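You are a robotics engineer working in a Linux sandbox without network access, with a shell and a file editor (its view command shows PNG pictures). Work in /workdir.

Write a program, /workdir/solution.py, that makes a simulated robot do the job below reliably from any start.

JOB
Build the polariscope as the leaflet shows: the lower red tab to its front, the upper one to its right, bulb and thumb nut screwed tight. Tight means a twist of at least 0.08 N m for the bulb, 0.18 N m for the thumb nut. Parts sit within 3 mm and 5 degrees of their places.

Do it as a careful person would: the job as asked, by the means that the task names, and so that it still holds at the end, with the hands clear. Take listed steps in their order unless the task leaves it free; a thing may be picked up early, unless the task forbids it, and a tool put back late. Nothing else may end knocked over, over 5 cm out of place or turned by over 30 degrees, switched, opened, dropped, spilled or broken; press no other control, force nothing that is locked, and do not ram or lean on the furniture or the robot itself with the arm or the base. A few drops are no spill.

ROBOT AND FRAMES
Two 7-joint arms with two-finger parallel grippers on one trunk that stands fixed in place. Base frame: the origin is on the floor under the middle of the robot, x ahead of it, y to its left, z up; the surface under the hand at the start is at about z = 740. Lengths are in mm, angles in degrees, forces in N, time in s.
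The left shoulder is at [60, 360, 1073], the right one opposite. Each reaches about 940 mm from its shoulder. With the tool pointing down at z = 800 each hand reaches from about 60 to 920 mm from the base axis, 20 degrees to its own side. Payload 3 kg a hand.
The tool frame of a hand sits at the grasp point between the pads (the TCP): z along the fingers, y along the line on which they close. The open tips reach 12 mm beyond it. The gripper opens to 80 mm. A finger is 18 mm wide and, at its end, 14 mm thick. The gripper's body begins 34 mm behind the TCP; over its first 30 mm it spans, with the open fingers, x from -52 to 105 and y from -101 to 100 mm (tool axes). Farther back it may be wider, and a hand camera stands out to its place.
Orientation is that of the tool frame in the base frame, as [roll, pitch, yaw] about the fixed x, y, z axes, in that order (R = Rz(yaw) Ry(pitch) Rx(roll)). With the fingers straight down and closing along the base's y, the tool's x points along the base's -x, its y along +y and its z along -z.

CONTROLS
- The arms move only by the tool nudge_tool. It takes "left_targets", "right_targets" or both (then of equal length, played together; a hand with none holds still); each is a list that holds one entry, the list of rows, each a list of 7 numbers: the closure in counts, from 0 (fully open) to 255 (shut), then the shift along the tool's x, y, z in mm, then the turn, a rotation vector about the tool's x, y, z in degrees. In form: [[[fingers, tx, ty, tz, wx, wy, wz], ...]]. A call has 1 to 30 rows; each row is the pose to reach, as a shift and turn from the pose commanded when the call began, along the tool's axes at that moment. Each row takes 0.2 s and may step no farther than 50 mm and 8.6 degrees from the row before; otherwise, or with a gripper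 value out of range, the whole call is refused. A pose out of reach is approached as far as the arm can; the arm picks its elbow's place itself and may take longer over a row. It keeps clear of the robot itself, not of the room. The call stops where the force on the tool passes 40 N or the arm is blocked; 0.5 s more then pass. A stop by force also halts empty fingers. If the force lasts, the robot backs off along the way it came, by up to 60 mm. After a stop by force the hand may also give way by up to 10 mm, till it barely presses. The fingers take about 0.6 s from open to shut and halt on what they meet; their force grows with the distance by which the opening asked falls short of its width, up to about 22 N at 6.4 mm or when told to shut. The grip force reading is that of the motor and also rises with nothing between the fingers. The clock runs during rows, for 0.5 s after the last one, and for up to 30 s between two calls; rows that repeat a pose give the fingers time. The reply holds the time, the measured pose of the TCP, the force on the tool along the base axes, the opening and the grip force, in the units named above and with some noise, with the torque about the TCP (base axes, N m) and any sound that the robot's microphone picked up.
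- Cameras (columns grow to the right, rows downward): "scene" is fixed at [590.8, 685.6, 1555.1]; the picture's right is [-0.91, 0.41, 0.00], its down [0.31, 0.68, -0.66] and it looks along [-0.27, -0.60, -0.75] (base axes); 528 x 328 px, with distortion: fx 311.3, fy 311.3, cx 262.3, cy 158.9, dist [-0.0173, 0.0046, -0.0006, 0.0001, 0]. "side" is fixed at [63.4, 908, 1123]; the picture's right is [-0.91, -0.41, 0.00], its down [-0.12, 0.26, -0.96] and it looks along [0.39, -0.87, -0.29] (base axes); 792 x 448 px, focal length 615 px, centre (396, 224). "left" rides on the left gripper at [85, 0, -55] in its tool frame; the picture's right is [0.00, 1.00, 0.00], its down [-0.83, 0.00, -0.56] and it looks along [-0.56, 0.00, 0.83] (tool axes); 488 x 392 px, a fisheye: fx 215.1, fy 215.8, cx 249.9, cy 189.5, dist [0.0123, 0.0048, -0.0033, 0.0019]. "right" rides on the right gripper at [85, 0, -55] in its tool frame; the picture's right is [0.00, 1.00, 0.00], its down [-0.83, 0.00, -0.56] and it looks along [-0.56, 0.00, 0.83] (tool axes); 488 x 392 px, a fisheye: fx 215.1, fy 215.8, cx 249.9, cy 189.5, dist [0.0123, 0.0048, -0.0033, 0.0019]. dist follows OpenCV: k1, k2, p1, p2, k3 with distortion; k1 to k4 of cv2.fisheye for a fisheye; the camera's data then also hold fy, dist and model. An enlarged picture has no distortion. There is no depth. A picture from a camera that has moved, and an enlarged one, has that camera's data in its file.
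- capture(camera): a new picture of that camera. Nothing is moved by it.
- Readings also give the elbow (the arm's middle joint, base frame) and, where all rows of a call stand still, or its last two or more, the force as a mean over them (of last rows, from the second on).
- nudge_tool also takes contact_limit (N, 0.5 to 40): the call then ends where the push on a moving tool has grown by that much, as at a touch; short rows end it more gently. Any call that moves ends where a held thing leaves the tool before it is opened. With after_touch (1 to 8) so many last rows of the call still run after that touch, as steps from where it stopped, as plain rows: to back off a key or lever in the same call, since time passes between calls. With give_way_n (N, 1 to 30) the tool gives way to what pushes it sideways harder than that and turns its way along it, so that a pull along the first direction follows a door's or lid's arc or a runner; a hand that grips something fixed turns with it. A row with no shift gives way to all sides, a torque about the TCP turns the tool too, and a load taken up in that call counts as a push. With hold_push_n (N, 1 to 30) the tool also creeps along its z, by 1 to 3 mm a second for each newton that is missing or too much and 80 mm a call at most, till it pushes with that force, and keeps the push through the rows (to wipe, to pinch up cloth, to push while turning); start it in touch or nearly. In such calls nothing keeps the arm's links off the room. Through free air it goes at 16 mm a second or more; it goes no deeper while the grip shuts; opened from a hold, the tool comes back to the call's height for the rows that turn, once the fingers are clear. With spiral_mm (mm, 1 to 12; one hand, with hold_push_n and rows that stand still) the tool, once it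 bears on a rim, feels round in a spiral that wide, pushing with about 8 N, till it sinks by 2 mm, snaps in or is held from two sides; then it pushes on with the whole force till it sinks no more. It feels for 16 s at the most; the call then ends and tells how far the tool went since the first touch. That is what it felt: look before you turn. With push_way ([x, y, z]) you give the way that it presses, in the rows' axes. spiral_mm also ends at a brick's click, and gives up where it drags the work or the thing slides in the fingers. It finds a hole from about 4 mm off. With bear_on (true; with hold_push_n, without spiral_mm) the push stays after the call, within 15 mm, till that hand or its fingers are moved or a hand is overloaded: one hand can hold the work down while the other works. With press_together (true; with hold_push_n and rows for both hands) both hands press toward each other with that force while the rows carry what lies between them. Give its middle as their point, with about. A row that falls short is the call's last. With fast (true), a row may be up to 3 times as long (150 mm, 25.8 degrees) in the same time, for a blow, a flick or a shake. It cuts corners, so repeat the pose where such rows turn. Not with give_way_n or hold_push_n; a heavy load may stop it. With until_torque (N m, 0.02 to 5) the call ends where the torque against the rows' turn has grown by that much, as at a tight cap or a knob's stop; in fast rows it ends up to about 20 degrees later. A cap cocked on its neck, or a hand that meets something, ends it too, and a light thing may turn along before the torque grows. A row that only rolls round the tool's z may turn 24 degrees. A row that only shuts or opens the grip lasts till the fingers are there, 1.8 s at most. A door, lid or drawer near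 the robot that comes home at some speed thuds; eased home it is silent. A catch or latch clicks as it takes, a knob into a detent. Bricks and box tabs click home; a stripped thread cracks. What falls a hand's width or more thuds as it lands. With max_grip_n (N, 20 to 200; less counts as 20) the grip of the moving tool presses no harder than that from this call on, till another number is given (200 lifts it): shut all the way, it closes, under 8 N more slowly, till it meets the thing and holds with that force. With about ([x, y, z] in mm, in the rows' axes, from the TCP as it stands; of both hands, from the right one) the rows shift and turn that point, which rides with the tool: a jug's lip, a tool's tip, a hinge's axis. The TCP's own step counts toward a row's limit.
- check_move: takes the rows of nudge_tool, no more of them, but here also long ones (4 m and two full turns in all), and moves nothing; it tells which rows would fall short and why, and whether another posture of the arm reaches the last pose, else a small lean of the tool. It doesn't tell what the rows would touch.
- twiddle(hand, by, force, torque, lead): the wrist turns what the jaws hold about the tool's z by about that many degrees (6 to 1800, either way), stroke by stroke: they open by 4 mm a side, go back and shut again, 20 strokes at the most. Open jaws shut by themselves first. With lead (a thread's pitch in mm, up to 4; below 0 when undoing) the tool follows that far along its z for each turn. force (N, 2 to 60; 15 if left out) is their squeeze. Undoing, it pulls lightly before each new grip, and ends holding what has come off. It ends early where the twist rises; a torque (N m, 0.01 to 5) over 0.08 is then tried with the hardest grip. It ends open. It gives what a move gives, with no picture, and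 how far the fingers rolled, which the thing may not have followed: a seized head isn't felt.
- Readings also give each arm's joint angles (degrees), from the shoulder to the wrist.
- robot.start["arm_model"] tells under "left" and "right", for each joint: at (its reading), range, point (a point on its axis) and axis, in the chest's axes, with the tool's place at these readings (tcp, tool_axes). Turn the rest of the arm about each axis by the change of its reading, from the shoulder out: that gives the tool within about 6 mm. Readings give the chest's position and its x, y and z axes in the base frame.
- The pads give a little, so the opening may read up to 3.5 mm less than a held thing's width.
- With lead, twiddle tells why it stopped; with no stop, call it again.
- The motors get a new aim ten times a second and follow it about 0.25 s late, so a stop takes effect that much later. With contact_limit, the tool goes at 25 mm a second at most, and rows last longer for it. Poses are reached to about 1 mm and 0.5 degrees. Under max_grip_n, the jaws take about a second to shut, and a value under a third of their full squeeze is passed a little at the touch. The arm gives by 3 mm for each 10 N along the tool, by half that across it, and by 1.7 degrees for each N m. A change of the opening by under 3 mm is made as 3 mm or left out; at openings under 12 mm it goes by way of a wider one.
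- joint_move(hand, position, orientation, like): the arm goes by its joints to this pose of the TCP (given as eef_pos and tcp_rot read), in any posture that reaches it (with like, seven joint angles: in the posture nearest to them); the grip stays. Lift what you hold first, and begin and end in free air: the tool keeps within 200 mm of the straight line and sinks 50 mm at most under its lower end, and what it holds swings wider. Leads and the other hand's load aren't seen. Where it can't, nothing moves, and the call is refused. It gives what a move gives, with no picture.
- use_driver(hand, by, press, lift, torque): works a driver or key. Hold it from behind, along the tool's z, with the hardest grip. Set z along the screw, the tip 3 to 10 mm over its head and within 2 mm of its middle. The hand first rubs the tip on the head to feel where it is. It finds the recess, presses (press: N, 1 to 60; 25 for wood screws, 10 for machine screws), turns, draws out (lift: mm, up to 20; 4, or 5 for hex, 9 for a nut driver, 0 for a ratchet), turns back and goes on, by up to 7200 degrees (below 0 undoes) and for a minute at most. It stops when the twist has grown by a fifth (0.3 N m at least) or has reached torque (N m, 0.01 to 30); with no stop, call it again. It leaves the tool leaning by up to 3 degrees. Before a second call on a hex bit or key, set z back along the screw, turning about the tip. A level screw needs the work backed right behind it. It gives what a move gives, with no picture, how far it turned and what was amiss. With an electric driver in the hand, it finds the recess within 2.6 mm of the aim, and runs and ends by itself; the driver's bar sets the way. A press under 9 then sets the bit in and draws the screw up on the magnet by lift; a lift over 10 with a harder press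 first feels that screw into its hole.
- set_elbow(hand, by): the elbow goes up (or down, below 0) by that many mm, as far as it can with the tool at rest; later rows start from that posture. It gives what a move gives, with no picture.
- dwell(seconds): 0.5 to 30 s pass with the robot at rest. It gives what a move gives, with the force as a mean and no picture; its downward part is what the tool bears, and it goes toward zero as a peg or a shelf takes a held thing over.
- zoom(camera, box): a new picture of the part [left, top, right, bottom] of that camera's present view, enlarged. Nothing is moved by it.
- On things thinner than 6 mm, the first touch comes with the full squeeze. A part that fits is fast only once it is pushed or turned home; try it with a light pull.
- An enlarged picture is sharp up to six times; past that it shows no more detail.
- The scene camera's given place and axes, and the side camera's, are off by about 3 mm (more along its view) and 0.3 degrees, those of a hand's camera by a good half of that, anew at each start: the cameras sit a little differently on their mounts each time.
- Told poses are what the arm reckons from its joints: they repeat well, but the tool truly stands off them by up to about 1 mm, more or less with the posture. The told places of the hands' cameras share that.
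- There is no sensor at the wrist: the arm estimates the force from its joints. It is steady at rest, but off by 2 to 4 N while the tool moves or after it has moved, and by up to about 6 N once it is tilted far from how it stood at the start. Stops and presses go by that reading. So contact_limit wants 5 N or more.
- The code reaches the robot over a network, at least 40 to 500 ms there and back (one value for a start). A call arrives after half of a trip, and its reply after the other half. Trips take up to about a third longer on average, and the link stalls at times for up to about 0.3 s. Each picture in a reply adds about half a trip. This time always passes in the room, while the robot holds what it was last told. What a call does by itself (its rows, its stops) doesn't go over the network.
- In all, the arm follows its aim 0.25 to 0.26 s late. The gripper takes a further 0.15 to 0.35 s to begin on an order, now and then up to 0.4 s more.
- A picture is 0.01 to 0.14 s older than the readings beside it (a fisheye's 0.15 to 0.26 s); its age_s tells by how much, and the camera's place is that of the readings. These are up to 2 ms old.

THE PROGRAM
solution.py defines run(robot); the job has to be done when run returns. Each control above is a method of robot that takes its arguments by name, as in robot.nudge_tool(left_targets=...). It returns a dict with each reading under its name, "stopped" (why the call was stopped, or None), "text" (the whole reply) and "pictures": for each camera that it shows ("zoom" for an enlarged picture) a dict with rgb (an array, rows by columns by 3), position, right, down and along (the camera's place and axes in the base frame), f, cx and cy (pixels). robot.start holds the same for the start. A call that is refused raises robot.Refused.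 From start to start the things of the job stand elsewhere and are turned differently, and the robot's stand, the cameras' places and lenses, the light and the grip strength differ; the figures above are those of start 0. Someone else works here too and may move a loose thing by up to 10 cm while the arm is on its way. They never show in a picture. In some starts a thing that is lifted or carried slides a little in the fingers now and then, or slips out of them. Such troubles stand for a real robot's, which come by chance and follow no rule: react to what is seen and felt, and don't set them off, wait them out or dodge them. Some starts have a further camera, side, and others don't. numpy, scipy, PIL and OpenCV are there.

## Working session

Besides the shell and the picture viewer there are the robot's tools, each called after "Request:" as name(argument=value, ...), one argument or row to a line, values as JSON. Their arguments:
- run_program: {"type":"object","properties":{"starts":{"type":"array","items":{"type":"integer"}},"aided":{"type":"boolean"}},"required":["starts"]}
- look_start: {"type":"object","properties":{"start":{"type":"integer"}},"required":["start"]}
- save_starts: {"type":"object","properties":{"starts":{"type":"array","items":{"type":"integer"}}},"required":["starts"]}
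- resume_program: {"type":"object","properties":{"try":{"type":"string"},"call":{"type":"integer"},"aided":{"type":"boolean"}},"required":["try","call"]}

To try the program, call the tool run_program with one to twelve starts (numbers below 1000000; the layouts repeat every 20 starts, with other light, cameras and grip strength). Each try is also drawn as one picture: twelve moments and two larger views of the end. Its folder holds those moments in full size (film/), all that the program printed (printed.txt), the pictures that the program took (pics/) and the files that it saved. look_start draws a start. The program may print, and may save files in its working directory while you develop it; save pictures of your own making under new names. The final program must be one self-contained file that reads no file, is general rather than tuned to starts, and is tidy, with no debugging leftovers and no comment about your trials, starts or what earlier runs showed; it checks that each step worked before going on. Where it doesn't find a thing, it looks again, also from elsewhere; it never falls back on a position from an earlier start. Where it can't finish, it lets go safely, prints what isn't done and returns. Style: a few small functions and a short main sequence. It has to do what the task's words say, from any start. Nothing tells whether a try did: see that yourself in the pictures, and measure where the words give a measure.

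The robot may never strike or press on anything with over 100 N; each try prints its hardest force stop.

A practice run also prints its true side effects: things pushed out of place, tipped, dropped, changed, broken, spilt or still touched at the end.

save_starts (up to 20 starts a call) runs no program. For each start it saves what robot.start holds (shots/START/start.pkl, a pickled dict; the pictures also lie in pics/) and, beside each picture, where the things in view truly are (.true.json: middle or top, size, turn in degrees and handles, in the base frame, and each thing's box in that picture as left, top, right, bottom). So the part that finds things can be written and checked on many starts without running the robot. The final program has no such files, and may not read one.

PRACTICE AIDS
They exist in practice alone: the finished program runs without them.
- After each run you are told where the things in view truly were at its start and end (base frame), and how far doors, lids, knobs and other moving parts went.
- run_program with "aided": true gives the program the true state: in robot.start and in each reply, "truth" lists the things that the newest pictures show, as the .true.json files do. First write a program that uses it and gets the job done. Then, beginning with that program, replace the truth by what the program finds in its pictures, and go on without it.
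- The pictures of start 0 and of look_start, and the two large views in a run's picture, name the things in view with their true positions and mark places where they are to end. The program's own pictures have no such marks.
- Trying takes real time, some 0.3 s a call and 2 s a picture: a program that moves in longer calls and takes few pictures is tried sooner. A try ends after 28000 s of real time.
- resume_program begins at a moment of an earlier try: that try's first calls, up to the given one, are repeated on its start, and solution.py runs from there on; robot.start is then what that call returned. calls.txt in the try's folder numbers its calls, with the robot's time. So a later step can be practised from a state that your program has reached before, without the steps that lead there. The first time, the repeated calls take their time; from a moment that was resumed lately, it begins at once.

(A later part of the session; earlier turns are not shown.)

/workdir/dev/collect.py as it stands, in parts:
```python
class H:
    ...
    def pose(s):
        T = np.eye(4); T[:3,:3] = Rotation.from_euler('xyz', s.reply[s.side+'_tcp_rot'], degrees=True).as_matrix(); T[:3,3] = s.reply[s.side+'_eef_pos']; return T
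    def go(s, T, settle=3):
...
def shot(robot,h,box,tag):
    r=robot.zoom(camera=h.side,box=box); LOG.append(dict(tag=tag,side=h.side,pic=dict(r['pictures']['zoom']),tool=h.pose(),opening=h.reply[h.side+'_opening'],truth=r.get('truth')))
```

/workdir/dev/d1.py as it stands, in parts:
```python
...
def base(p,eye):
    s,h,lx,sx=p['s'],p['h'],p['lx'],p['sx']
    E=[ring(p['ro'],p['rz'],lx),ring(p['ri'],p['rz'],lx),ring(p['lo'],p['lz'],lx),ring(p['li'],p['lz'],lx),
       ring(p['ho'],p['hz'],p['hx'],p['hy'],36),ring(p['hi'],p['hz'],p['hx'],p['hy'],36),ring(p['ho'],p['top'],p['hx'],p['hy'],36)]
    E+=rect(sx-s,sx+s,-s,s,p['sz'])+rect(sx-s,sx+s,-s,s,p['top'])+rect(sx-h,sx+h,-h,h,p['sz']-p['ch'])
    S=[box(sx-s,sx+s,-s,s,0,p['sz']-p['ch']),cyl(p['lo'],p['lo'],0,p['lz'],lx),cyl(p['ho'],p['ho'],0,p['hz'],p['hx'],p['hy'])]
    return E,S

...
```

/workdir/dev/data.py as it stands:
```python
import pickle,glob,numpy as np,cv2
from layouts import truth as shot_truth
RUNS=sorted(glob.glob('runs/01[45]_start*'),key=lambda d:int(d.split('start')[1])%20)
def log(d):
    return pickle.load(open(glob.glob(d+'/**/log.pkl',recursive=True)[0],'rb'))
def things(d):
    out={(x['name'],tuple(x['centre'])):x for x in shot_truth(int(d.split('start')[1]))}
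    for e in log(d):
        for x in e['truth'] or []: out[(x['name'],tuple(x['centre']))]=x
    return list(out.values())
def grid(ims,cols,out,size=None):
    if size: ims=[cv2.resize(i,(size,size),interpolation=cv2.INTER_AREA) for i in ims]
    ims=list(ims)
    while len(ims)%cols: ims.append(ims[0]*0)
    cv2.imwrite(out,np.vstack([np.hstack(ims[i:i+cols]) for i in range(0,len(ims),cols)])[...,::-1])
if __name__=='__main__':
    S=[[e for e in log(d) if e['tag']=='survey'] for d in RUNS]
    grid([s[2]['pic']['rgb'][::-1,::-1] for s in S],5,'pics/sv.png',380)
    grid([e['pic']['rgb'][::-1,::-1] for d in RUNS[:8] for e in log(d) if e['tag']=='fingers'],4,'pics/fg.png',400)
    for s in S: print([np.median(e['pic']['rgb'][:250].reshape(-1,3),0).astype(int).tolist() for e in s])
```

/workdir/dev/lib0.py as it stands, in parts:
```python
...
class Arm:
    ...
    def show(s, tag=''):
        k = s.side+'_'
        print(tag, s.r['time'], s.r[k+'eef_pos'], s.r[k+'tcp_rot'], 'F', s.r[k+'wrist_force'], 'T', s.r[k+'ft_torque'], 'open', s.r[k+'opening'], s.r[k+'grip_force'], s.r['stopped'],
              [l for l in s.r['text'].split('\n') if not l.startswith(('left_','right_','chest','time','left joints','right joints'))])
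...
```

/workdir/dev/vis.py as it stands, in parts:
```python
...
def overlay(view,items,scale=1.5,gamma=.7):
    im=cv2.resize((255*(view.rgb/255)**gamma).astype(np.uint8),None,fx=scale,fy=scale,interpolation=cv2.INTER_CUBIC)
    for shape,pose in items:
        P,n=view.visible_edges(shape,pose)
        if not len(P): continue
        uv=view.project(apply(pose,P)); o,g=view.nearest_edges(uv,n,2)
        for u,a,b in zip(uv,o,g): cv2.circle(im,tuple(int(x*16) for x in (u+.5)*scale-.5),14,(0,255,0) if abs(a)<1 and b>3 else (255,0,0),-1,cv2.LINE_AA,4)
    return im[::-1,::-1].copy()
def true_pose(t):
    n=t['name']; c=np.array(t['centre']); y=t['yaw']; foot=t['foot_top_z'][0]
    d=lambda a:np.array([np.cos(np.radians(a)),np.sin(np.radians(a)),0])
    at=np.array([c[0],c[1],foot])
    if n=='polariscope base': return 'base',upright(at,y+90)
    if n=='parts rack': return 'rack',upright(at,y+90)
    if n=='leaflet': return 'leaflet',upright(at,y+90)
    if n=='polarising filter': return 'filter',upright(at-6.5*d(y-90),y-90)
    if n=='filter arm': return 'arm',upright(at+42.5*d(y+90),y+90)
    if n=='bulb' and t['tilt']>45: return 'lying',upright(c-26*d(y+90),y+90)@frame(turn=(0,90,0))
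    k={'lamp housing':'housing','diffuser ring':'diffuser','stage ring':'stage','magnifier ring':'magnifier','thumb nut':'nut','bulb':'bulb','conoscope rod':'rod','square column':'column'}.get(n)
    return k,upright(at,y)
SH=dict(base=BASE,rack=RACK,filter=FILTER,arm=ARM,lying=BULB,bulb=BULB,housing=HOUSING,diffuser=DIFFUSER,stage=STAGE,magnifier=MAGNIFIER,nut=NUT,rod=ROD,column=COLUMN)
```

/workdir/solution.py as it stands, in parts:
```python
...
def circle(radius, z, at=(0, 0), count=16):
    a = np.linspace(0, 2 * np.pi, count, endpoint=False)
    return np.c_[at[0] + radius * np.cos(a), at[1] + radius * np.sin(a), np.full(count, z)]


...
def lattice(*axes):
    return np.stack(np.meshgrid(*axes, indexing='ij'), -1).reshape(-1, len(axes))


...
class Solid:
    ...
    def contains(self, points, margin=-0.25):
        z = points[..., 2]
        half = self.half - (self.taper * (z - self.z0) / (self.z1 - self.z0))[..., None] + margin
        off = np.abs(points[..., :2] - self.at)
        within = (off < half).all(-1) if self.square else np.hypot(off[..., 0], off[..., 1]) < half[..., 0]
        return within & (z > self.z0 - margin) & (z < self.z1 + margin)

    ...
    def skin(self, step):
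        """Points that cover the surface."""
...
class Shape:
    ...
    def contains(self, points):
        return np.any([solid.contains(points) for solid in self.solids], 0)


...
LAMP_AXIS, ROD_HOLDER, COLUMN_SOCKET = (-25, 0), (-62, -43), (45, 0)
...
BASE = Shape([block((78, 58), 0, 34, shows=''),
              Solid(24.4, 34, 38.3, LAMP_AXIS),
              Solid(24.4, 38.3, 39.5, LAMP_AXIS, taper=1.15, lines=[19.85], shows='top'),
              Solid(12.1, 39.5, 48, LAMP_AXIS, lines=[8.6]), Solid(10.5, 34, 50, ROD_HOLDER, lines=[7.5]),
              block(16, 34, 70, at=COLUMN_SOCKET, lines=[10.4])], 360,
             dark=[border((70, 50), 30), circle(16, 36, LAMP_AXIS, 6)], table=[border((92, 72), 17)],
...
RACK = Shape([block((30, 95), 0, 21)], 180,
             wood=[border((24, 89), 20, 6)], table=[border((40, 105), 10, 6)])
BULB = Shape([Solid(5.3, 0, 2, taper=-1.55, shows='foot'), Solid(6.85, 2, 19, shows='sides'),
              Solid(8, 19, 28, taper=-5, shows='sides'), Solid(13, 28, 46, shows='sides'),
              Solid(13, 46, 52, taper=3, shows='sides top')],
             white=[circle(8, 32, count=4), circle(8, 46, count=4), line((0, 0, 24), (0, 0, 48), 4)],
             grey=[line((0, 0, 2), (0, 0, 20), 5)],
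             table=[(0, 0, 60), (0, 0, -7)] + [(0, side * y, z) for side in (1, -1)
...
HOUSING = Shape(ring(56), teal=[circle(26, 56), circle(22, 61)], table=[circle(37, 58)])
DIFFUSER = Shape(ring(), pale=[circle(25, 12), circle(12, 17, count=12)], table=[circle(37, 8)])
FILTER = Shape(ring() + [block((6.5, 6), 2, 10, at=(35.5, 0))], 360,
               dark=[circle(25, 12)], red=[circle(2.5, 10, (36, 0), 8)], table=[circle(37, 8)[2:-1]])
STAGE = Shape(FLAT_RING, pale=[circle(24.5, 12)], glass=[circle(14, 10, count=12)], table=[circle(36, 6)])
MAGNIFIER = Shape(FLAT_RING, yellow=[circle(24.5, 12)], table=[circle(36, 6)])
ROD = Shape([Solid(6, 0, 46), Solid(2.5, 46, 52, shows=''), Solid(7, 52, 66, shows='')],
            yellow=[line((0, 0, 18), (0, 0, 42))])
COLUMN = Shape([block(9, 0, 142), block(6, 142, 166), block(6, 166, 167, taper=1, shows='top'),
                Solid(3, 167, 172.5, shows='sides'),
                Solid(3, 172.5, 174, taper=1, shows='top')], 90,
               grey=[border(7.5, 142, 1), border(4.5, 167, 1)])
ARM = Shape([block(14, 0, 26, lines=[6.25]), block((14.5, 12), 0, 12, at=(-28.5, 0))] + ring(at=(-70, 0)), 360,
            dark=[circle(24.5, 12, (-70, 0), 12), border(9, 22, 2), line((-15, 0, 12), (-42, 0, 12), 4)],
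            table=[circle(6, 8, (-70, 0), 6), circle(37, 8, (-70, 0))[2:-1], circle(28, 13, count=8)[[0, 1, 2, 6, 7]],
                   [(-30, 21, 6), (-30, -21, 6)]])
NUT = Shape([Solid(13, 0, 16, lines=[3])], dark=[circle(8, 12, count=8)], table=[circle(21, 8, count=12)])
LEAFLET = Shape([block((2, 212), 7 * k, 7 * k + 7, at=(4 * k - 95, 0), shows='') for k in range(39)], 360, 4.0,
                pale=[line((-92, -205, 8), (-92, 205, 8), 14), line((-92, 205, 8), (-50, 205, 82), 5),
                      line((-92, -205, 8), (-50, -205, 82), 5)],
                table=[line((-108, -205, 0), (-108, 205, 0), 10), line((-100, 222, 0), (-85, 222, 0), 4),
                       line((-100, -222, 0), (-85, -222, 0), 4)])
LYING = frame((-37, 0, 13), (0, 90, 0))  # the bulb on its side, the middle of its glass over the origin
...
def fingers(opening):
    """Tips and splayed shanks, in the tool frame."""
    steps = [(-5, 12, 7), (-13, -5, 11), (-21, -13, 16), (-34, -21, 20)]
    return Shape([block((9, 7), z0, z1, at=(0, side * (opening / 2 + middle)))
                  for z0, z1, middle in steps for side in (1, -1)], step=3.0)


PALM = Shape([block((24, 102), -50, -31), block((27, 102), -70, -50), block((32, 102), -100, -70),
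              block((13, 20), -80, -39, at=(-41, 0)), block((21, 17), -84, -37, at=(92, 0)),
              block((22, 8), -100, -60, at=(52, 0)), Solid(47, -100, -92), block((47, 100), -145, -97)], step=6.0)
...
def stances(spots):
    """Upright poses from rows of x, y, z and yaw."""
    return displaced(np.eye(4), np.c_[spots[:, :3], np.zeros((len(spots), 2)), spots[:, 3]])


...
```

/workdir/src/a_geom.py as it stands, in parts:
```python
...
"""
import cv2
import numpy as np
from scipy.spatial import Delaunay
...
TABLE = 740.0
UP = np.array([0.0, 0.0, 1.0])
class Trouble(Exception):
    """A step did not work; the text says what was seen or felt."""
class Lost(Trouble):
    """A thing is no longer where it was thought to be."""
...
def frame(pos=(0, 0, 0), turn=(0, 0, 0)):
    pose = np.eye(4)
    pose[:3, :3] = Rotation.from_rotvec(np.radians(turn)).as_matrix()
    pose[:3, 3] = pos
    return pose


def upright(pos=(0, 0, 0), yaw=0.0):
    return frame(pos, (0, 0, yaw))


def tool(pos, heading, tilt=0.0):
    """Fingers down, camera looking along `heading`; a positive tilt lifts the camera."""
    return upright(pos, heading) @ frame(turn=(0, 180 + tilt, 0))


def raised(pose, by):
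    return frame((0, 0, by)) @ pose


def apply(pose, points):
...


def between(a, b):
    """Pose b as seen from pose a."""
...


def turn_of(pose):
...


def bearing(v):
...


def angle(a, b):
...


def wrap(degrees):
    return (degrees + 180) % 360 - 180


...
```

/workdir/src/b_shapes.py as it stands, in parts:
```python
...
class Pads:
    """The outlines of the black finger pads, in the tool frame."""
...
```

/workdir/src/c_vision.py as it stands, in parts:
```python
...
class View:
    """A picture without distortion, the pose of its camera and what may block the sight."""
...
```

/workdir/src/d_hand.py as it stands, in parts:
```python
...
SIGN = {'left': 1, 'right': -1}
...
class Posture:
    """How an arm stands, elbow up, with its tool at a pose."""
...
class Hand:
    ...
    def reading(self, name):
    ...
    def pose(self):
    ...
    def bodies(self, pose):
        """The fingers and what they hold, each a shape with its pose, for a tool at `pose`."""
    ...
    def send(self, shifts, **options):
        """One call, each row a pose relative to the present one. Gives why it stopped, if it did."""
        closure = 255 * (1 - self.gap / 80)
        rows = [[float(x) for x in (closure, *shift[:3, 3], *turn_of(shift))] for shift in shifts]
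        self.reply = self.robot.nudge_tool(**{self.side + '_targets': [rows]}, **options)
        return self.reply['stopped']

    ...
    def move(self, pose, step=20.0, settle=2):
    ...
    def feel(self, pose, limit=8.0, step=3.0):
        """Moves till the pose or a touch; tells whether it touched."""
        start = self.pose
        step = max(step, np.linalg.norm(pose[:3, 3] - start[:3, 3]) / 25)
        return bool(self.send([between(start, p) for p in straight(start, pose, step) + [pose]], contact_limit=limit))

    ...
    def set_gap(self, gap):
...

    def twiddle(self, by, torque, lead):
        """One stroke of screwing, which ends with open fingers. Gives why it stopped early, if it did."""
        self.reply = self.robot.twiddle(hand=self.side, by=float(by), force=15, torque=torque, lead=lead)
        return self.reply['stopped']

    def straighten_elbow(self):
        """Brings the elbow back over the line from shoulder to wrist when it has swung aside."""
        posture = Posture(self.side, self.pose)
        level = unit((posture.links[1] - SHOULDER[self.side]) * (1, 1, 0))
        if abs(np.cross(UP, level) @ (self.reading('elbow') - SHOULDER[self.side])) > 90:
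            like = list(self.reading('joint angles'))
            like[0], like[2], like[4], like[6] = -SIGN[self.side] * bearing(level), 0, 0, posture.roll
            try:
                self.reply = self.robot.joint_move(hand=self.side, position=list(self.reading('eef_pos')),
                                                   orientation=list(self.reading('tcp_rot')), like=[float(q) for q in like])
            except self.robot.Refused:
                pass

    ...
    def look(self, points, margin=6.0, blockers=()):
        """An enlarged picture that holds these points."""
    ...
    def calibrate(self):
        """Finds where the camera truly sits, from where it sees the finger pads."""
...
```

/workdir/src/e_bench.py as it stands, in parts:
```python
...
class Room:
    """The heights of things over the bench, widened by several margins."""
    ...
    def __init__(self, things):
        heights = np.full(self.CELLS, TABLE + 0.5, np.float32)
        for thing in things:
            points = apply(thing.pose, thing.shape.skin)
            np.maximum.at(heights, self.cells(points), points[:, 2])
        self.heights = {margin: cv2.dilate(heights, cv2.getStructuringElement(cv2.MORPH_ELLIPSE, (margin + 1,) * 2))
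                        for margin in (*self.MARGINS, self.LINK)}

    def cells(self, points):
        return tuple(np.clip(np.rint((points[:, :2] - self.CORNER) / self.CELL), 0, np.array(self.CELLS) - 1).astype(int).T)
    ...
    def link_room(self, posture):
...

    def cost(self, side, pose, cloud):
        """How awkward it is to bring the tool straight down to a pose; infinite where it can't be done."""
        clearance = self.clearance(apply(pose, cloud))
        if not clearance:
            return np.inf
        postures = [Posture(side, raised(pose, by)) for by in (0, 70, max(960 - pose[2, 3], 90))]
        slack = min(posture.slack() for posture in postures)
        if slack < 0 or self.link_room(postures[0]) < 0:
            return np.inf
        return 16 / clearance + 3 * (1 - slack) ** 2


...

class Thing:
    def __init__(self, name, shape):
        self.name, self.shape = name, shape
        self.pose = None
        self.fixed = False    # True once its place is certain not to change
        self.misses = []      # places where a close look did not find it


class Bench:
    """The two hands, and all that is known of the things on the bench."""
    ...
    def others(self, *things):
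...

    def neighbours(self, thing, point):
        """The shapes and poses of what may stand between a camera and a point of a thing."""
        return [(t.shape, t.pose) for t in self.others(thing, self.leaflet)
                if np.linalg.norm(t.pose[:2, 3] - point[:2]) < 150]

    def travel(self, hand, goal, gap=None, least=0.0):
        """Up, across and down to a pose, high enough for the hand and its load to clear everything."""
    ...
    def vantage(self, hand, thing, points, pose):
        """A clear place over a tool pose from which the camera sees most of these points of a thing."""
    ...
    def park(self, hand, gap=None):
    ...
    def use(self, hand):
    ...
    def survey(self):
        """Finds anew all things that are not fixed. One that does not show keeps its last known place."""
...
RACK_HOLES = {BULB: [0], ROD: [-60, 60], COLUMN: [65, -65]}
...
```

```bash
cd /workdir; python3 - <<'EOF'
import re
p='src/a_geom.py'; s=open(p).read()
s=s.replace("import cv2\n","from functools import lru_cache\n\nimport cv2\n")
s=s.replace('''def wrap(degrees):''','''def heading_of(pose):
    return bearing(np.cross(pose[:3, 1], UP))


def tilt_of(pose):
    return angle(pose[:3, 2], -UP)


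def wrap(degrees):''')
open(p,'w').write(s)

p='src/d_hand.py'; s=open(p).read()
a=s.index("    def twiddle(self"); b=s.index("    def straighten_elbow")
s=s[:a]+'''    def roll(self, by, lead, torque):
        """Turns clockwise along a thread. Tells whether the twist rose to `torque` on the way."""
        turns = np.linspace(0, by, int(by / 15) + 2)[1:]
        return bool(self.send([frame((0, 0, lead * turn / 360), (0, 0, turn)) for turn in turns], until_torque=torque))

'''+s[b:]
open(p,'w').write(s)

p='src/e_bench.py'; s=open(p).read()
a=s.index("    def cost(self, side"); b=s.index("class Thing:")
s=s[:a]+'''    def cost(self, side, pose, gap):
        """How awkward it is to bring the open hand straight down to a pose; infinite where it can't be done."""
        key = (side, gap, *np.rint(pose[:3] * (20, 20, 20, 1) + 0.2).flat)
        if key not in self.costs:
            self.costs[key] = np.inf
            clearance = self.clearance(apply(pose, hand_cloud(gap)))
            if clearance:
                postures = [Posture(side, raised(pose, by)) for by in (0, 70, max(960 - pose[2, 3], 90))]
                slack = min(posture.slack() for posture in postures)
                if slack > 0 and self.link_room(postures[0]) > 0:
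                    self.costs[key] = (16 / clearance + 3 * (1 - slack) ** 2 + tilt_of(pose) / 25
                                       + abs(postures[0].roll) / 300 + min(SIGN[side] * pose[1, 3], 0) ** 2 / 20000)
        return self.costs[key]


@lru_cache
def hand_cloud(gap):
    return np.vstack([fingers(gap).skin, PALM.skin])


'''+s[b:]
s=s.replace('''                        for margin in (*self.MARGINS, self.LINK)}
''','''                        for margin in (*self.MARGINS, self.LINK)}
        self.costs = {}
''')
open(p,'w').write(s)
EOF
cat > src/f_job.py <<'EOF'


# ---------------------------------------------------------------- the parts

class Grip:
    """A tool pose in a thing's own frame, the thing's width there and the opening to come with."""

    def __init__(self, shape, pose):
        x, y, z = apply(np.linalg.inv(pose), shape.skin).T
        self.pose, self.width = pose, 2 * np.abs(y[(np.abs(x) < 9) & (np.abs(z - 2.5) < 7.5)]).max()
        self.gap = min(round(self.width) + 15, 80)


def grips(shape, height, tilts=(0, -15, 15), headings=range(0, 360, 15), at=(0, 0), lie=np.eye(4)):
    """Grips on a shape that lies as `lie` says, with the finger tips clear of what it rests on."""
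    lowest = {tilt: 1.5 + 12 * np.cos(np.radians(tilt)) + 9 * np.sin(np.radians(abs(tilt))) for tilt in tilts}
    return [Grip(shape, between(lie, tool((*at, max(height, lowest[tilt])), heading, tilt)))
            for tilt in tilts for heading in headings]


class Part(Thing):
    """`seat` is its place in the frame of `parent` and `yaw` its turn against the base. It dips into that
    place by `entry`. A threaded part then goes on by `thread` = (depth, lead, torque to tighten it with)."""

    def __init__(self, name, shape, holds, parent, seat, entry=5.5, yaw=0, thread=None):
        super().__init__(name, shape)
        self.grips, self.parent, self.seat, self.entry, self.yaw, self.thread = holds, parent, seat, entry, yaw, thread

    def place(self, base, turn=0):
        """Where it comes to rest when put in, turned about its axis by `turn`."""
        foot = apply(self.parent.pose, self.seat) + UP * (self.thread[0] if self.thread else 0)
        return upright(foot, bearing(base.pose[:3, 0]) + self.yaw + turn)


def leaflet_steps(base):
    """The parts in the order in which the leaflet adds them."""
    by_wall = grips(FLAT_RING_SHAPE, 13.5)
    beside_tab = [grip for grip in by_wall if abs(grip.pose[0, 1]) < 0.72]
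    bulb = Part('bulb', BULB, grips(BULB, 40, (0, -10, 10, -20, 20)), base, (*LAMP_AXIS, 35), 4.6, thread=(8.4, 2.82, 0.14))
    housing = Part('lamp housing', HOUSING, grips(HOUSING, 44), base, (*LAMP_AXIS, 34))
    diffuser = Part('diffuser', DIFFUSER, by_wall, housing, (0, 0, 56))
    lower = Part('lower filter', FILTER, beside_tab, diffuser, (0, 0, 12), yaw=180)
    stage = Part('stage', STAGE, by_wall, lower, (0, 0, 12))
    rod = Part('rod', ROD, grips(ROD, 44, (-20, 20, -30, 30)) + grips(ROD, 62), base, (*ROD_HOLDER, 34), 16)
    column = Part('column', COLUMN, grips(COLUMN, 157, headings=range(0, 360, 90)), base, (*COLUMN_SOCKET, 34), 36)
    arm = Part('filter arm', ARM, grips(ARM, 16, headings=(0, 180)), column, (0, 0, 142), 32)
    nut = Part('thumb nut', NUT, grips(NUT, 15, [0]), arm, (0, 0, 26), 1.0, thread=(5.0, 1.0, 0.24))
    upper = Part('upper filter', FILTER, beside_tab, arm, (-70, 0, 12), yaw=-90)
    magnifier = Part('magnifier', MAGNIFIER, by_wall, upper, (0, 0, 12))
    return [bulb, housing, diffuser, lower, stage, rod, column, arm, nut, upper, magnifier]


FLAT_RING_SHAPE = STAGE
TILTS = (0, -15, 15, 30)
BY_CAP = grips(BULB, 17, (0, -15), [0], (-29, 0), LYING)
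ANYHOW = (grips(BULB, 17, TILTS, (0, 180), (-29, 0), LYING) + grips(BULB, 17, TILTS, (90, 270), (-11, 0), LYING)
          + grips(BULB, 17, TILTS, (0, 30, 150, 180, 210, 330), (2, 0), LYING))
ACROSS_RACK = [grip for y in (-85, -30, -15, 0, 15, 30, 85) for grip in grips(RACK, 17, TILTS, (90, 270), (0, y))]


# ---------------------------------------------------------------- taking and putting

def choose(room, hands, holds, start, ends=()):
    """The best hand and grip to take a thing from `start` and to bring it to one of `ends`:
    the cost, the hand, the grip and the index of the end."""
    options = []
    for hand in hands:
        for grip in holds:
            taking = room.cost(hand.side, start @ grip.pose, grip.gap)
            if taking < np.inf:
                costs = [room.cost(hand.side, end @ grip.pose, grip.gap) for end in ends] or [0]
                options.append((taking + min(costs), hand, grip, int(np.argmin(costs))))
    return min(options, key=lambda option: option[0], default=(np.inf, None, None, None))


def sight(bench, hand, thing, pose, spread, gap=None):
    """Looks at a thing from over a tool pose, and notes where it is."""
    points = apply(thing.pose, thing.shape.skin[::20])
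    bench.travel(hand, bench.vantage(hand, thing, points, pose), gap)
    found, support = fit([bench.view(hand, thing, points, 10)], thing.shape, thing.pose, spread)
    if support < 0.5:
        thing.misses.append(thing.pose[:3, 3])
        raise Lost(f'the {thing.name} is not where it was')
    thing.pose = found


def close_on(hand, thing, grip):
    """Goes the last way to a grip, ready to stop at a touch, and shuts the fingers."""
    goal = thing.pose @ grip.pose
    if hand.feel(goal) and np.linalg.norm(hand.pose[:3, 3] - goal[:3, 3]) > 1.5:
        raise Lost(f'the fingers met something on the way to the {thing.name}')
    hand.move(goal)
    opening = hand.set_gap(0)
    if not grip.width - 9 < opening < grip.width + 2:
        hand.set_gap(grip.gap)
        raise Lost(f'the fingers shut to {opening} mm on the {thing.name}')
    hand.part, hand.hold = thing, np.linalg.inv(grip.pose)


def take(bench, thing, holds, ends=()):
    """Looks at a thing and grips it. Gives the hand, and which of the poses `ends` suits that grip."""
    room = Room(bench.others(thing))
    cost, hand, grip, _ = choose(room, bench.hands, holds, thing.pose, ends)
    if cost < np.inf:
        yaw = 8 if thing.shape.period or thing.pose[2, 2] < 0.7 else 0
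        sight(bench, bench.use(hand), thing, thing.pose @ grip.pose, (3, 3, 0.7, 0.2, 0.2, yaw), grip.gap)
        cost, hand, grip, end = choose(room, [hand], holds, thing.pose, ends)
    if cost == np.inf:
        raise Trouble(f'no hand has room to take the {thing.name}')
    bench.travel(hand, raised(thing.pose @ grip.pose, 25), grip.gap)
    close_on(hand, thing, grip)
    return hand, end


def lift(hand):
    hand.move(raised(hand.pose, 25), 6, settle=0)


def let_go(hand):
    hand.part.pose, hand.part = hand.pose @ hand.hold, None
    hand.set_gap(hand.reading('opening') + 15)


def lower(bench, hand, place, entry):
    """Puts the held thing down at a place, feeling for its way in. Tells whether it got there."""
    goal = place @ np.linalg.inv(hand.hold)
    bench.travel(hand, raised(goal, entry + 10))
    hand.move(raised(goal, entry + 3))
    hand.feel(raised(goal, -3), step=2)
    if hand.pose[2, 3] > goal[2, 3] + 1.5 and entry:
        hand.rest(3, hold_push_n=12, spiral_mm=3, push_way=[float(x) for x in -UP @ hand.pose[:3, :3]])
        if 1.5 < hand.pose[2, 3] - goal[2, 3] < entry - 1.5:
            hand.feel(raised(hand.pose, goal[2, 3] - 3 - hand.pose[2, 3]), 12, 2)
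    return hand.pose[2, 3] < goal[2, 3] + 1.5


# ---------------------------------------------------------------- the lying bulb

def slide_rack(bench, shift):
    """Draws the rack over the table with what stands in it."""
    load = bench.in_rack()
    hand, _ = take(bench, bench.rack, ACROSS_RACK)
    hand.move(frame(shift) @ hand.pose, 6)
    let_go(hand)
    for thing in load:
        thing.pose = frame(shift) @ thing.pose


def rack_shift(bench, bulb):
    """The least shift of the rack that leaves room to take the bulb."""
    load = [bench.rack] + bench.in_rack()
    rest, options = Room(bench.others(*load)), []
    for distance, way in lattice([0, 50, 90, 130], range(0, 360, 45))[7:]:
        shift = distance * upright(yaw=way)[:3, 0]
        swept = [apply(frame(t * shift + UP) @ bench.rack.pose, RACK.skin[::3]) for t in (0.3, 0.6, 1)]
        if not distance or rest.clearance(np.vstack(swept)) >= 4:
            moved = [Thing(thing.name, thing.shape, frame(shift) @ thing.pose) for thing in load]
            cost = choose(Room(bench.others(bulb, *load) + moved), bench.hands, ANYHOW, bulb.pose)[0]
            options.append((cost + (3 + distance / 100 if distance else 0), shift))
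    return min(options, key=lambda option: option[0])[1]


def lay_out(bench, bulb):
    """Lays the bulb down anew where there is room to take it by its cap."""
    shift = rack_shift(bench, bulb)
    if shift.any():
        slide_rack(bench, shift)
    hand, _ = take(bench, bulb, ANYHOW)
    room = Room(bench.others() + [Thing('rack', RACK, frame(-shift) @ bench.rack.pose)])
    places = stances(lattice(range(330, 541, 70), range(-400, 401, 80), [TABLE], range(0, 360, 45))) @ LYING
    place = min(places, key=lambda place: room.cost(hand.side, place @ np.linalg.inv(hand.hold), 80)
                + choose(room, bench.hands, BY_CAP, place)[0] + np.linalg.norm(place[:3, 3] - bulb.pose[:3, 3]) / 400)
    lift(hand)
    lower(bench, hand, place, 0)
    let_go(hand)
    if shift.any():
        slide_rack(bench, -shift)


def pass_over(bench, giver, grip):
    """Passes the held thing to the other hand, in the air over the bench. Gives that hand."""
    taker, thing = next(hand for hand in bench.hands if hand is not giver), giver.part
    meeting = frame((500, 0, 1020), (0, 30, 0)) @ tool((0, 0, 0), -90 * SIGN[taker.side], -45)
    bench.travel(giver, meeting @ np.linalg.inv(giver.hold @ grip.pose))
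    bench.travel(taker, meeting @ frame((0, 0, -110)), grip.gap)
    taker.move(meeting @ frame((15, 0, -45)))
    held = giver.pose @ giver.hold
    view = taker.look(apply(held, thing.shape.skin[::20]), 10, giver.bodies(giver.pose)[:1] + taker.bodies(taker.pose))
    found, support = fit([view], thing.shape, held, (1.5, 1, 1.5, 1, 3, 1), giver.pose)
    thing.pose = found if support > 0.5 else held
    taker.move(thing.pose @ grip.pose @ frame((0, 0, -28)))
    close_on(taker, thing, grip)
    giver.part = None
    giver.set_gap(giver.reading('opening') + 15)
    giver.move(giver.pose @ frame((30, 0, -90)), 15)
    bench.park(giver)
    return taker


def raise_bulb(bench, bulb):
    """Takes the lying bulb by its cap and passes it to the other hand, which holds it from above."""
    if choose(Room(bench.others(bulb)), bench.hands, BY_CAP, bulb.pose)[0] > 4:
        lay_out(bench, bulb)
    hand, _ = take(bench, bulb, BY_CAP)
    lift(hand)
    return pass_over(bench, hand, Grip(BULB, tool((0, 0, 40), 180)))


# ---------------------------------------------------------------- the leaflet's steps

def sight_seat(bench, hand, part, turn):
    """From one place, looks at the seat and at the part in the fingers."""
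    mouth = apply(raised(part.place(bench.base), part.entry), circle(max(hand.reading('opening') / 2, 16), 0))
    goal = part.place(bench.base, turn) @ np.linalg.inv(hand.hold)
    bench.travel(hand, bench.vantage(hand, part.parent, mouth, goal))
    spread = (1.5, 1.5, 1, 0.2, 0.2, 0 if not part.parent.shape.period else 0.3 if part.parent is bench.base else 1.5)
    view = bench.view(hand, part.parent, mouth, 14)
    found, support = fit([view], part.parent.shape, part.parent.pose, spread, frame(mouth.mean(0)))
    if support < 0.45:
        raise Trouble(f'the {part.parent.name} does not show')
    part.parent.pose = found
    held = hand.pose @ hand.hold
    view = bench.view(hand, part, apply(held, part.shape.skin[::20]))
    fits = [fit([view], part.shape, held, spread, hand.pose) for spread in
            [(1, 0.3, 1, 0.3, 1, 2 if part.shape is FILTER else 0.3), (3, 0.5, 4, 1, 6, 3)]]
    found, support = fits[fits[1][1] > fits[0][1] + 0.05]
    if support < 0.45:
        raise Trouble('it does not show in the fingers')
    hand.hold = between(hand.pose, found)


def put_in(bench, hand, part, turn):
    for _ in range(3):
        sight_seat(bench, hand, part, turn)
        if lower(bench, hand, part.place(bench.base, turn), part.entry):
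            return let_go(hand)
        hand.move(raised(hand.pose, part.entry + 10), 5)
    raise Trouble('it does not go in')


def free_roll(room, hand, pose, gap):
    """How far the tool can roll clockwise from a pose, well clear of everything."""
    blocked = (roll for roll in range(0, 181, 15) if room.cost(hand.side, pose @ upright(yaw=roll), gap) > 4)
    return next(blocked, 195) - 15


def screw(bench, hand, part):
    """Turns a part home, stroke by stroke within the room that the hand has."""
    depth, lead, torque = part.thread
    room, part.pose = Room(bench.others(part)), part.place(bench.base)
    sweep, grip = max([(free_roll(room, hand, part.pose @ grip.pose, grip.gap), grip) for grip in part.grips
                       if tilt_of(grip.pose) < 1], key=lambda option: option[0])
    bench.travel(hand, raised(part.pose @ grip.pose, 25), grip.gap)
    close_on(hand, part, grip)
    for _ in range(int((depth / lead + 2) * 360 / max(sweep, 30))):
        stopped = hand.roll(sweep, lead, torque)
        twist = hand.reading('ft_torque')[2]
        let_go(hand)
        part.pose = upright(part.pose[:3, 3])
        if stopped and twist - hand.reading('ft_torque')[2] > 0.9 * torque:
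            return
        part.pose = raised(part.place(bench.base), max(part.pose[2, 3] - part.place(bench.base)[2, 3], -depth))
        hand.move(part.pose @ grip.pose)
        hand.set_gap(0)
        hand.part = part
    raise Trouble('it does not get tight')


def check(bench, hand, part):
    """Looks whether the part sits in its place."""
    place = raised(part.place(bench.base), -part.thread[0] if part.thread else 0)
    period = part.shape.period
    sight(bench, hand, part, tool(hand.pose[:3, 3], heading_of(hand.pose)), (1.5, 1.5, 1.5, 2, 2, 3 * bool(period)))
    error = between(place, part.pose)
    yaw = abs((bearing(error[:3, 0]) + period / 2) % period - period / 2) if period else 0
    off, lean = np.linalg.norm(error[:3, 3]), angle(error[:3, 2], UP)
    if off > 2.2 or lean > 2.5 or yaw > 3.5:
        raise Trouble(f'it sits {off:.1f} mm off, leaning by {lean:.1f} and turned by {yaw:.1f} degrees')
    part.fixed = True


def install(bench, part):
    turns = range(0, 360, part.shape.period or 15)
    places = [part.place(bench.base, turn) for turn in turns]
    if part.shape is BULB and part.pose[2, 2] < 0.7:
        hand = raise_bulb(bench, part)
        room = Room(bench.others())
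        best = np.argmin([room.cost(hand.side, place @ np.linalg.inv(hand.hold), 41) for place in places])
    else:
        hand, best = take(bench, part, part.grips, places)
        lift(hand)
    put_in(bench, hand, part, turns[best])
    if part.thread:
        screw(bench, hand, part)
    check(bench, hand, part)


def prepare(bench):
    for hand in bench.hands:
        bench.park(hand)
        hand.calibrate()
    bench.survey()
    bench.base.fixed = bench.leaflet.fixed = True
    hand = bench.use(bench.hands[int(bench.base.pose[1, 3] < 0)])
    sight(bench, hand, bench.base, tool(apply(bench.base.pose, (20, 0, 60)), 0), (2, 2, 1, 0.1, 0.1, 2))


def run(robot):
    bench = Bench(robot)
    parts = leaflet_steps(bench.base)
    bench.things += parts
    prepare(bench)
    for part in parts:
        for attempt in range(3):
            try:
                install(bench, part)
                break
            except Trouble as trouble:
                print(f'{part.name}: {trouble}')
                if any(hand.part for hand in bench.hands):
                    return
                if isinstance(trouble, Lost):
                    bench.survey()
        else:
            return
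    for hand in bench.hands:
        bench.park(hand)
EOF
python3 - <<'EOF'
p='/workdir/src/e_bench.py'; s=open(p).read()
s=s.replace('''    def __init__(self, name, shape):
        self.name, self.shape = name, shape
        self.pose = None
''','''    def __init__(self, name, shape, pose=None):
        self.name, self.shape, self.pose = name, shape, pose
''')
s=s.replace('''    def neighbours(self''','''    def in_rack(self):
        return [t for t in self.others(self.rack) if t.pose[2, 2] > 0.9 and t.shape in RACK_HOLES
                and RACK.contains(between(self.rack.pose, t.pose)[None, :3, 3])[0]]

    def neighbours(self''')
open(p,'w').write(s)
EOF
cat > dev/tail.py <<'EOF'


import pickle, time, traceback
_LOG, _R = [], {}
_NAMES = {id(v): k for k, v in list(globals().items()) if isinstance(v, Shape)}
def _note(kind, **kw):
    _LOG.append(dict(kind=kind, t=_R.get('t'), n=_R.get('n'), **kw))
class _Robot:
    def __init__(self, robot):
        self._r, self.start, self.Refused = robot, robot.start, robot.Refused
        _R.update(n=0, t=0)
    def __getattr__(self, name):
        f = getattr(self._r, name)
        def call(**kw):
            r = f(**kw); _R['n'] += 1; _R['t'] = r.get('time', _R['t'])
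            if r.get('truth'): _R['truth'] = r['truth']
            _note('call', name=name, args={k: v for k, v in kw.items()}, reply={k: v for k, v in r.items() if k not in ('pictures', 'truth')})
            return r
        return call
_fit = fit
def fit(views, shape, pose, spread, pivot=None):
    out = _fit(views, shape, pose, spread, pivot)
    if not _R.get('survey'):
        v = views[0]
        _note('fit', shape=_NAMES.get(id(shape), 'pads'), before=pose, after=out[0], support=out[1], spread=spread, pivot=pivot,
              jpg=cv2.imencode('.png', v.rgb)[1], camera=v.camera, f=v.focal, c=v.centre, truth=_R.get('truth'),
              blockers=[(_NAMES.get(id(s), None) or 2 * (s.solids[0].at[1] - 7), p) for s, p in v.blockers])
    return out
_survey = Bench.survey
def _sv(self, *a, **k):
    _R['survey'] = True
    try: return _survey(self, *a, **k)
    finally:
        _R['survey'] = False; _note('survey', poses={t.name: t.pose for t in self.things})
Bench.survey = _sv
def _trace(name):
    f = globals()[name]
    def g(*a, **k):
        _note('enter', name=name, what=[x.name if isinstance(x, Thing) else x.side for x in a if isinstance(x, (Thing, Hand))])
        try: return f(*a, **k)
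        except Trouble as e:
            _note('trouble', name=name, text=str(e)); raise
    globals()[name] = g
for _n in 'install take close_on let_go lower slide_rack lay_out pass_over sight_seat screw check'.split():
    if _n in globals(): _trace(_n)
_run = run
def run(robot):
    try: _run(_Robot(robot))
    except Exception: print(traceback.format_exc()[-900:])
    finally: pickle.dump(_LOG, open('log.pkl', 'wb'))
EOF
cat > dev/build.sh <<'EOF'
cd /workdir; cat src/[a-h]_*.py > solution.py; [ "$1" = final ] || cat dev/tail.py >> solution.py; python3 -c "import ast;ast.parse(open('solution.py').read())"
EOF
cat > dev/plan.py <<'EOF'
import sys; sys.path.insert(0,'dev')
from vis import *
for f in sorted(glob.glob('src/[f-h]_*.py')): exec(compile(open(f).read(),f,'exec'))
class FH:
    def __init__(s,side): s.side=side; s.part=None
def mk(d):
    b=Bench.__new__(Bench); b.hands=[FH('left'),FH('right')]
    b.base,b.leaflet,b.rack=Thing('base',BASE),Thing('leaflet',LEAFLET),Thing('rack',RACK)
    parts=leaflet_steps(b.base); b.things=[b.base,b.leaflet,b.rack]+parts
    for t in things(d):
        k,p=true_pose(t)
        if k is None: continue
        sh=LEAFLET if k=='leaflet' else SH[k]
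        for th in b.things:
            if th.shape is sh and th.pose is None: th.pose=p; break
    est=pickle.load(open('/workdir/dev/est_%d.pkl'%(int(d.split('start')[1])%20),'rb'))
    for th,e in zip(b.things,est):
        if th.pose is None or th.shape is BULB: th.pose=e
    return b,parts
tl=lambda T:np.degrees(np.arcsin(T[2,0]))
if __name__=='__main__':
  for i in map(int,sys.argv[1:]) if sys.argv[1:] else range(20):
    b,parts=mk(RUNS[i]); out=[]; t0=time.time()
    for p in parts:
        room=Room(b.others(p))
        if p.pose[2,2]<.7:
            t1=time.time(); out.append('lying cap %.1f any %.1f shift %s %.0fs'%(choose(room,b.hands,BY_CAP,p.pose)[0],choose(room,b.hands,ANYHOW,p.pose)[0],rack_shift(b,p).round(),time.time()-t1))
        else:
            places=[p.place(b.base,t) for t in range(0,360,p.shape.period or 15)]
            c,h,g,k=choose(room,b.hands,p.grips,p.pose,places)
            if c>3.5 or p.shape is ROD: out.append('%s %.1f'%(p.name,c)+(' %s z%d t%d c%d>%d'%(h.side[0],g.pose[2,3],round(tl(g.pose)),room.clearance(apply(p.pose@g.pose,hand_cloud(g.gap))),room.clearance(apply(places[k]@g.pose,hand_cloud(g.gap)))) if c<np.inf else ''))
        if p.thread: out.append('sweep %s'%[max(free_roll(room,h,p.place(b.base)@g.pose,g.gap) for g in p.grips if tilt_of(g.pose)<1) for h in b.hands])
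        p.pose=raised(p.place(b.base),-p.thread[0] if p.thread else 0)
    print(i,'%.0fs'%(time.time()-t0),' | '.join(out),flush=True)
EOF
python3 dev/plan.py
```

```text
0 6s lying cap inf any 1.6 shift [ 0. -0.  0.] 2s | sweep [180, 180] | stage 4.1 l z15 t15 c22>8 | rod 2.1 r z62 t0 c22>14 | thumb nut 3.9 l z15 t0 c22>22 | sweep [180, 180] | magnifier 6.1 r z15 t15 c22>8
1 5s lying cap inf any 1.4 shift [ 0. -0.  0.] 2s | sweep [180, 180] | rod 2.1 r z62 t0 c22>14 | sweep [180, 180] | upper filter 4.6 r z15 t15 c22>8
2 4s lying cap 5.1 any 1.0 shift [ 0. -0.  0.] 1s | sweep [180, 180] | rod 2.1 r z62 t0 c22>14 | sweep [180, 180]
3 3s bulb 3.6 r z40 t10 c8>22 | sweep [180, 180] | diffuser 3.6 l z13 t0 c22>8 | lower filter 4.3 r z13 t0 c8>8 | stage 3.8 l z13 t0 c22>8 | rod 2.1 r z62 t0 c22>14 | filter arm 3.7 l z16 t0 c22>14 | sweep [180, 180] | magnifier 4.0 r z15 t15 c22>8
4 3s bulb 3.6 r z40 t10 c8>22 | sweep [180, 150] | lower filter 3.5 r z13 t0 c22>8 | rod 2.9 r z62 t0 c22>8 | sweep [180, 180] | upper filter 3.6 r z13 t0 c14>8
5 5s lying cap inf any inf shift [-35. -35.   0.] 2s | sweep [180, 180] | rod 2.1 r z62 t0 c22>14 | sweep [180, 180] | upper filter 3.5 r z13 t0 c22>8
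6 3s bulb 3.8 r z40 t-10 c8>22 | sweep [180, 150] | rod 2.9 r z62 t0 c22>8 | sweep [180, 180]
7 3s bulb 5.1 r z40 t-20 c8>22 | sweep [180, 180] | rod 2.1 r z62 t0 c22>14 | sweep [180, 180]
8 5s lying cap 8.2 any 2.7 shift [ 0. -0.  0.] 1s | sweep [180, 180] | rod 2.1 r z62 t0 c22>14 | sweep [180, 180] | magnifier 4.0 r z15 t15 c22>8
9 3s bulb 4.2 r z40 t-10 c8>22 | sweep [180, 120] | diffuser 4.1 l z15 t15 c22>8 | rod 2.1 r z62 t0 c22>14 | sweep [180, 180] | upper filter 4.0 r z13 t0 c14>8
10 5s lying cap inf any inf shift [ 35. -35.   0.] 1s | sweep [180, 180] | stage 4.7 r z13 t0 c22>8 | rod 2.1 r z62 t0 c22>14 | sweep [180, 180] | upper filter 3.8 r z13 t0 c22>8 | magnifier 5.1 r z15 t15 c22>8
11 5s lying cap inf any 1.6 shift [ 0. -0.  0.] 1s | sweep [180, 180] | rod 2.1 r z62 t0 c22>14 | sweep [180, 180] | magnifier 4.8 r z15 t15 c22>8
12 3s bulb 3.8 r z40 t10 c8>22 | sweep [120, 45] | rod 4.9 r z62 t0 c22>4 | sweep [180, 180] | upper filter 4.4 r z13 t0 c22>8
13 3s bulb 3.8 r z40 t-10 c8>22 | sweep [180, 180] | diffuser 3.8 l z13 t0 c22>8 | rod 2.1 r z62 t0 c22>14 | sweep [180, 180] | upper filter 5.6 r z13 t0 c22>8
14 3s lying cap inf any inf shift [ 0. -0.  0.] 0s | sweep [180, 180] | rod 2.1 r z62 t0 c22>14 | filter arm 9.4 r z16 t0 c2>14 | sweep [180, 180]
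15 5s lying cap inf any 2.8 shift [ 0. -0.  0.] 2s | sweep [180, 180] | lower filter 3.7 r z13 t0 c14>8 | stage 5.1 l z15 t15 c22>8 | rod 2.0 r z62 t0 c22>14 | filter arm 3.5 l z16 t0 c22>14 | sweep [180, 180] | upper filter 8.6 l z13 t0 c22>8
16 4s lying cap 4.2 any 4.2 shift [ 0. -0.  0.] 1s | sweep [180, 180] | rod 2.1 r z62 t0 c22>14 | filter arm 4.3 l z16 t15 c22>14 | sweep [180, 180] | upper filter 4.1 r z15 t15 c22>8
17 4s bulb 5.4 r z40 t-20 c8>22 | sweep [180, 180] | lower filter 4.0 l z13 t0 c22>8 | rod 2.1 r z62 t0 c22>14 | sweep [180, 180] | upper filter 3.5 r z13 t0 c22>8 | magnifier 4.2 r z15 t15 c22>8
18 5s lying cap inf any 1.8 shift [ 0. -0.  0.] 1s | sweep [180, 180] | rod 2.0 r z62 t0 c22>14 | sweep [180, 180]
19 4s lying cap inf any inf shift [  -0. -130.    0.] 1s | sweep [180, 180] | lower filter 3.5 l z13 t0 c22>8 | rod 2.1 r z62 t0 c22>14 | sweep [180, 180] | upper filter 4.3 r z13 t0 c14>8
```

```bash
cd /workdir; sh dev/build.sh; cat > dev/show.py <<'EOF'
from plan import *
def last(k=None):
    ds=sorted(glob.glob('runs/*'),key=lambda d:(int(d[5:8]),int(d.split('start')[1])))
    return ds[-1] if k is None else [d for d in ds if d.endswith('_start'+k) or d[5:]==k][-1]
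def mkview(e):
    bl=[(globals()[s] if isinstance(s,str) else fingers(s),p) for s,p in e['blockers']]
    return View(dict(rgb=cv2.imdecode(e['jpg'],1),f=e['f'],cx=e['c'][0],cy=e['c'][1]),e['camera'],bl)
def terr(e):
    best=None
    for t in e['truth'] or []:
        k,p=true_pose(t)
        if k and SH.get(k) is globals().get(e['shape']):
            d=e['after'][:3,3]-p[:3,3]
            if best is None or np.linalg.norm(d)<np.linalg.norm(best): best=d
    return best
def trace(d,lo=0,hi=1e9,calls=False):
    L=log(d); k=-1
    for e in L:
        k+=e['kind']=='fit'
        if not lo<=e['n']<=hi: continue
        if e['kind']=='enter' and e['name'] in('install','slide_rack','lay_out','pass_over','screw'): print('#%d t%.0f'%(e['n'],e['t']),e['name'],*e['what'])
        if e['kind']=='trouble' and e['name']=='install': print('  TROUBLE',e['text'])
        if e['kind']=='fit':
            ch=between(e['before'],e['after']); te=terr(e)
            print('  f%d #%d %s s%.2f d%s r%s'%(k,e['n'],e['shape'],e['support'],(e['after']-e['before'])[:3,3].round(1),turn_of(ch).round(1)),'' if te is None else 'err%s'%te.round(1))
        if e['kind']=='call':
            r=e['reply']; a=e['args']; side='left' if 'left_targets' in a else 'right'
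            opts={x:v for x,v in a.items() if 'targets' not in x and x!='push_way'}
            if e['name']=='nudge_tool' and (calls or r['stopped'] and 'contact_limit' not in a or 'spiral_mm' in a):
                print('   #%d'%e['n'],side[0],len(a[side+'_targets'][0]),opts or '',r[side+'_eef_pos'],'F',r[side+'_wrist_force'],'Tz',r[side+'_ft_torque'][2],'o',r[side+'_opening'],(r['stopped'] or '')[:70])
def sheet(d,idx,cols=5,size=330):
    F=[e for e in log(d) if e['kind']=='fit']; ims=[]
    for k in idx:
        if k>=len(F): break
        e=F[k]; v=mkview(e); sh=globals().get(e['shape']) or Pads(40)
        im=cv2.resize(overlay(v,[(sh,e['after'])],1.0),(size,size),interpolation=cv2.INTER_AREA); cv2.putText(im,'%d %s %.2f'%(k,e['shape'],e['support']),(3,16),0,.5,(255,255,0),1); ims.append(im)
    grid(ims,min(cols,len(ims)),'pics/sheet.png')
if __name__=='__main__':
    a=sys.argv[1:]; d=last(a[1] if len(a)>1 and a[1]!='-' else None); n=[int(x) for x in a[2:]]
    if a[0] in 'tc': print(d); trace(d,*n[:2],**({'calls':True} if a[0]=='c' else {}))
    if a[0]=='s': sheet(d,n,size=330 if len(n)>6 else 520,cols=5 if len(n)>6 else 3)
    if a[0]=='r': sheet(d,range(*n))
EOF
```

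```text
(no output)
```

Request:
run_program(
  starts=[17],
  aided=true,
)

```text
start 17: the program ran to its end; ended at 69 s after 29 calls; force stops 0; side effects: ps bulb is still touched; picture: runs/018_start17/film.png
truly, at the start (base frame, mm): lamp housing middle [601.0, 116.0, 771.0], turned -150.0 degrees; diffuser ring middle [471.0, 131.0, 749.0], turned 154.0 degrees; polarising filter middle [365.0, 186.0, 749.0], turned -174.0 degrees; stage ring middle [630.0, 237.0, 746.0], turned -88.0 degrees; conoscope rod middle [559.0, -300.0, 779.0], turned -82.0 degrees; square column middle [541.0, -176.0, 833.0], turned -82.0 degrees; filter arm middle [491.0, 273.0, 753.0], turned 122.0 degrees; polarising filter middle [379.0, -189.0, 749.0], turned 17.0 degrees; magnifier ring middle [374.0, -444.0, 746.0], turned -5.0 degrees; bulb middle [550.0, -241.0, 772.0], turned -82.0 degrees; thumb nut middle [470.0, -412.0, 748.0], turned -37.0 degrees; parts rack middle [550.0, -241.0, 750.0], turned -82.0 degrees; polariscope base middle [520.0, -30.0, 775.0], turned -90.0 degrees; leaflet middle [812.0, -4.0, 873.0], turned -95.0 degrees
truly, at the end (base frame, mm): lamp housing middle [601.0, 116.0, 771.0], turned -150.0 degrees; diffuser ring middle [471.0, 131.0, 749.0], turned 154.0 degrees; polarising filter middle [365.0, 186.0, 749.0], turned -174.0 degrees; stage ring middle [630.0, 237.0, 746.0], turned -88.0 degrees; conoscope rod middle [559.0, -300.0, 779.0], turned -82.0 degrees; square column middle [541.0, -176.0, 833.0], turned -82.0 degrees; filter arm middle [491.0, 273.0, 753.0], turned 122.0 degrees; polarising filter middle [379.0, -189.0, 749.0], turned 17.0 degrees; magnifier ring middle [374.0, -444.0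, 746.0], turned -5.0 degrees; bulb middle [516.0, -10.0, 836.0], turned -150.0 degrees; thumb nut middle [470.0, -412.0, 748.0], turned -37.0 degrees; polariscope base middle [520.0, -30.0, 775.0], turned -90.0 degrees; parts rack middle [550.0, -241.0, 750.0], turned -82.0 degrees; leaflet middle [812.0, -4.0, 873.0], turned -95.0 degrees
Traceback (most recent call last):
  File "solution.py", line 1175, in run
    try: _run(_Robot(robot))
         ~~~~^^^^^^^^^^^^^^^
  File "solution.py", line 1116, in run
    install(bench, part)
    ~~~~~~~^^^^^^^^^^^^^
  File "solution.py", line 1167, in g
    try: return f(*a, **k)
                ~^^^^^^^^^
  File "solution.py", line 1092, in install
    put_in(bench, hand, part, turns[best])
    ~~~~~~^^^^^^^^^^^^^^^^^^^^^^^^^^^^^^^^
  File "solution.py", line 1034, in put_in
    sight_seat(bench, hand, part, turn)
    ~~~~~~~~~~^^^^^^^^^^^^^^^^^^^^^^^^^
  File "solution.py", line 1167, in g
    try: return f(*a, **k)
                ~^^^^^^^^^
  File "solution.py", line 1026, in sight_seat
    found, support = fits[fits[1][1] > fits[0][1] + 0.05]
                     ~~~~^^^^^^^^^^^^^^^^^^^^^^^^^^^^^^^^
TypeError: list indices must be integers or slices, not numpy.bool
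```

```bash
cd /workdir; sed -i 's/fits\[fits\[1\]\[1\] > fits\[0\]\[1\] + 0.05\]/fits[int(fits[1][1] > fits[0][1] + 0.05)]/' src/f_job.py; sh dev/build.sh; python3 dev/show.py t; python3 dev/show.py r - 0 7
```

```text
runs/018_start17
  f0 #3 pads s0.97 d[-1.2  0.4 -5.5] r[-0.  0.  0.] 
  f1 #6 pads s0.96 d[-0.7 -0.7 -1.9] r[ 0. -0. -0.] 
  f2 #17 BASE s0.81 d[ 0.6  0.3 -1. ] r[0.  0.  0.1] err[-0.5  0.7 -1. ]
#17 t44 install bulb
  f3 #21 BULB s0.85 d[ 0.6 -0.3 -2.1] r[-0. -0.  0.] err[ 0.6  1.  -2.1]
  f4 #28 BASE s0.77 d[0.4 0.2 0.7] r[-0.  -0.1 -0.2] err[-0.1  0.9 -0.2]
  f5 #29 BULB s0.47 d[ 1.7  1.6 -0.3] r[ 1.4  0.3 -0. ] err[ 1.5  3.2 -2.1]
  f6 #29 BULB s0.53 d[1.4 1.1 0.3] r[3.3 0.6 0.5] err[ 1.2  2.8 -1.5]
```

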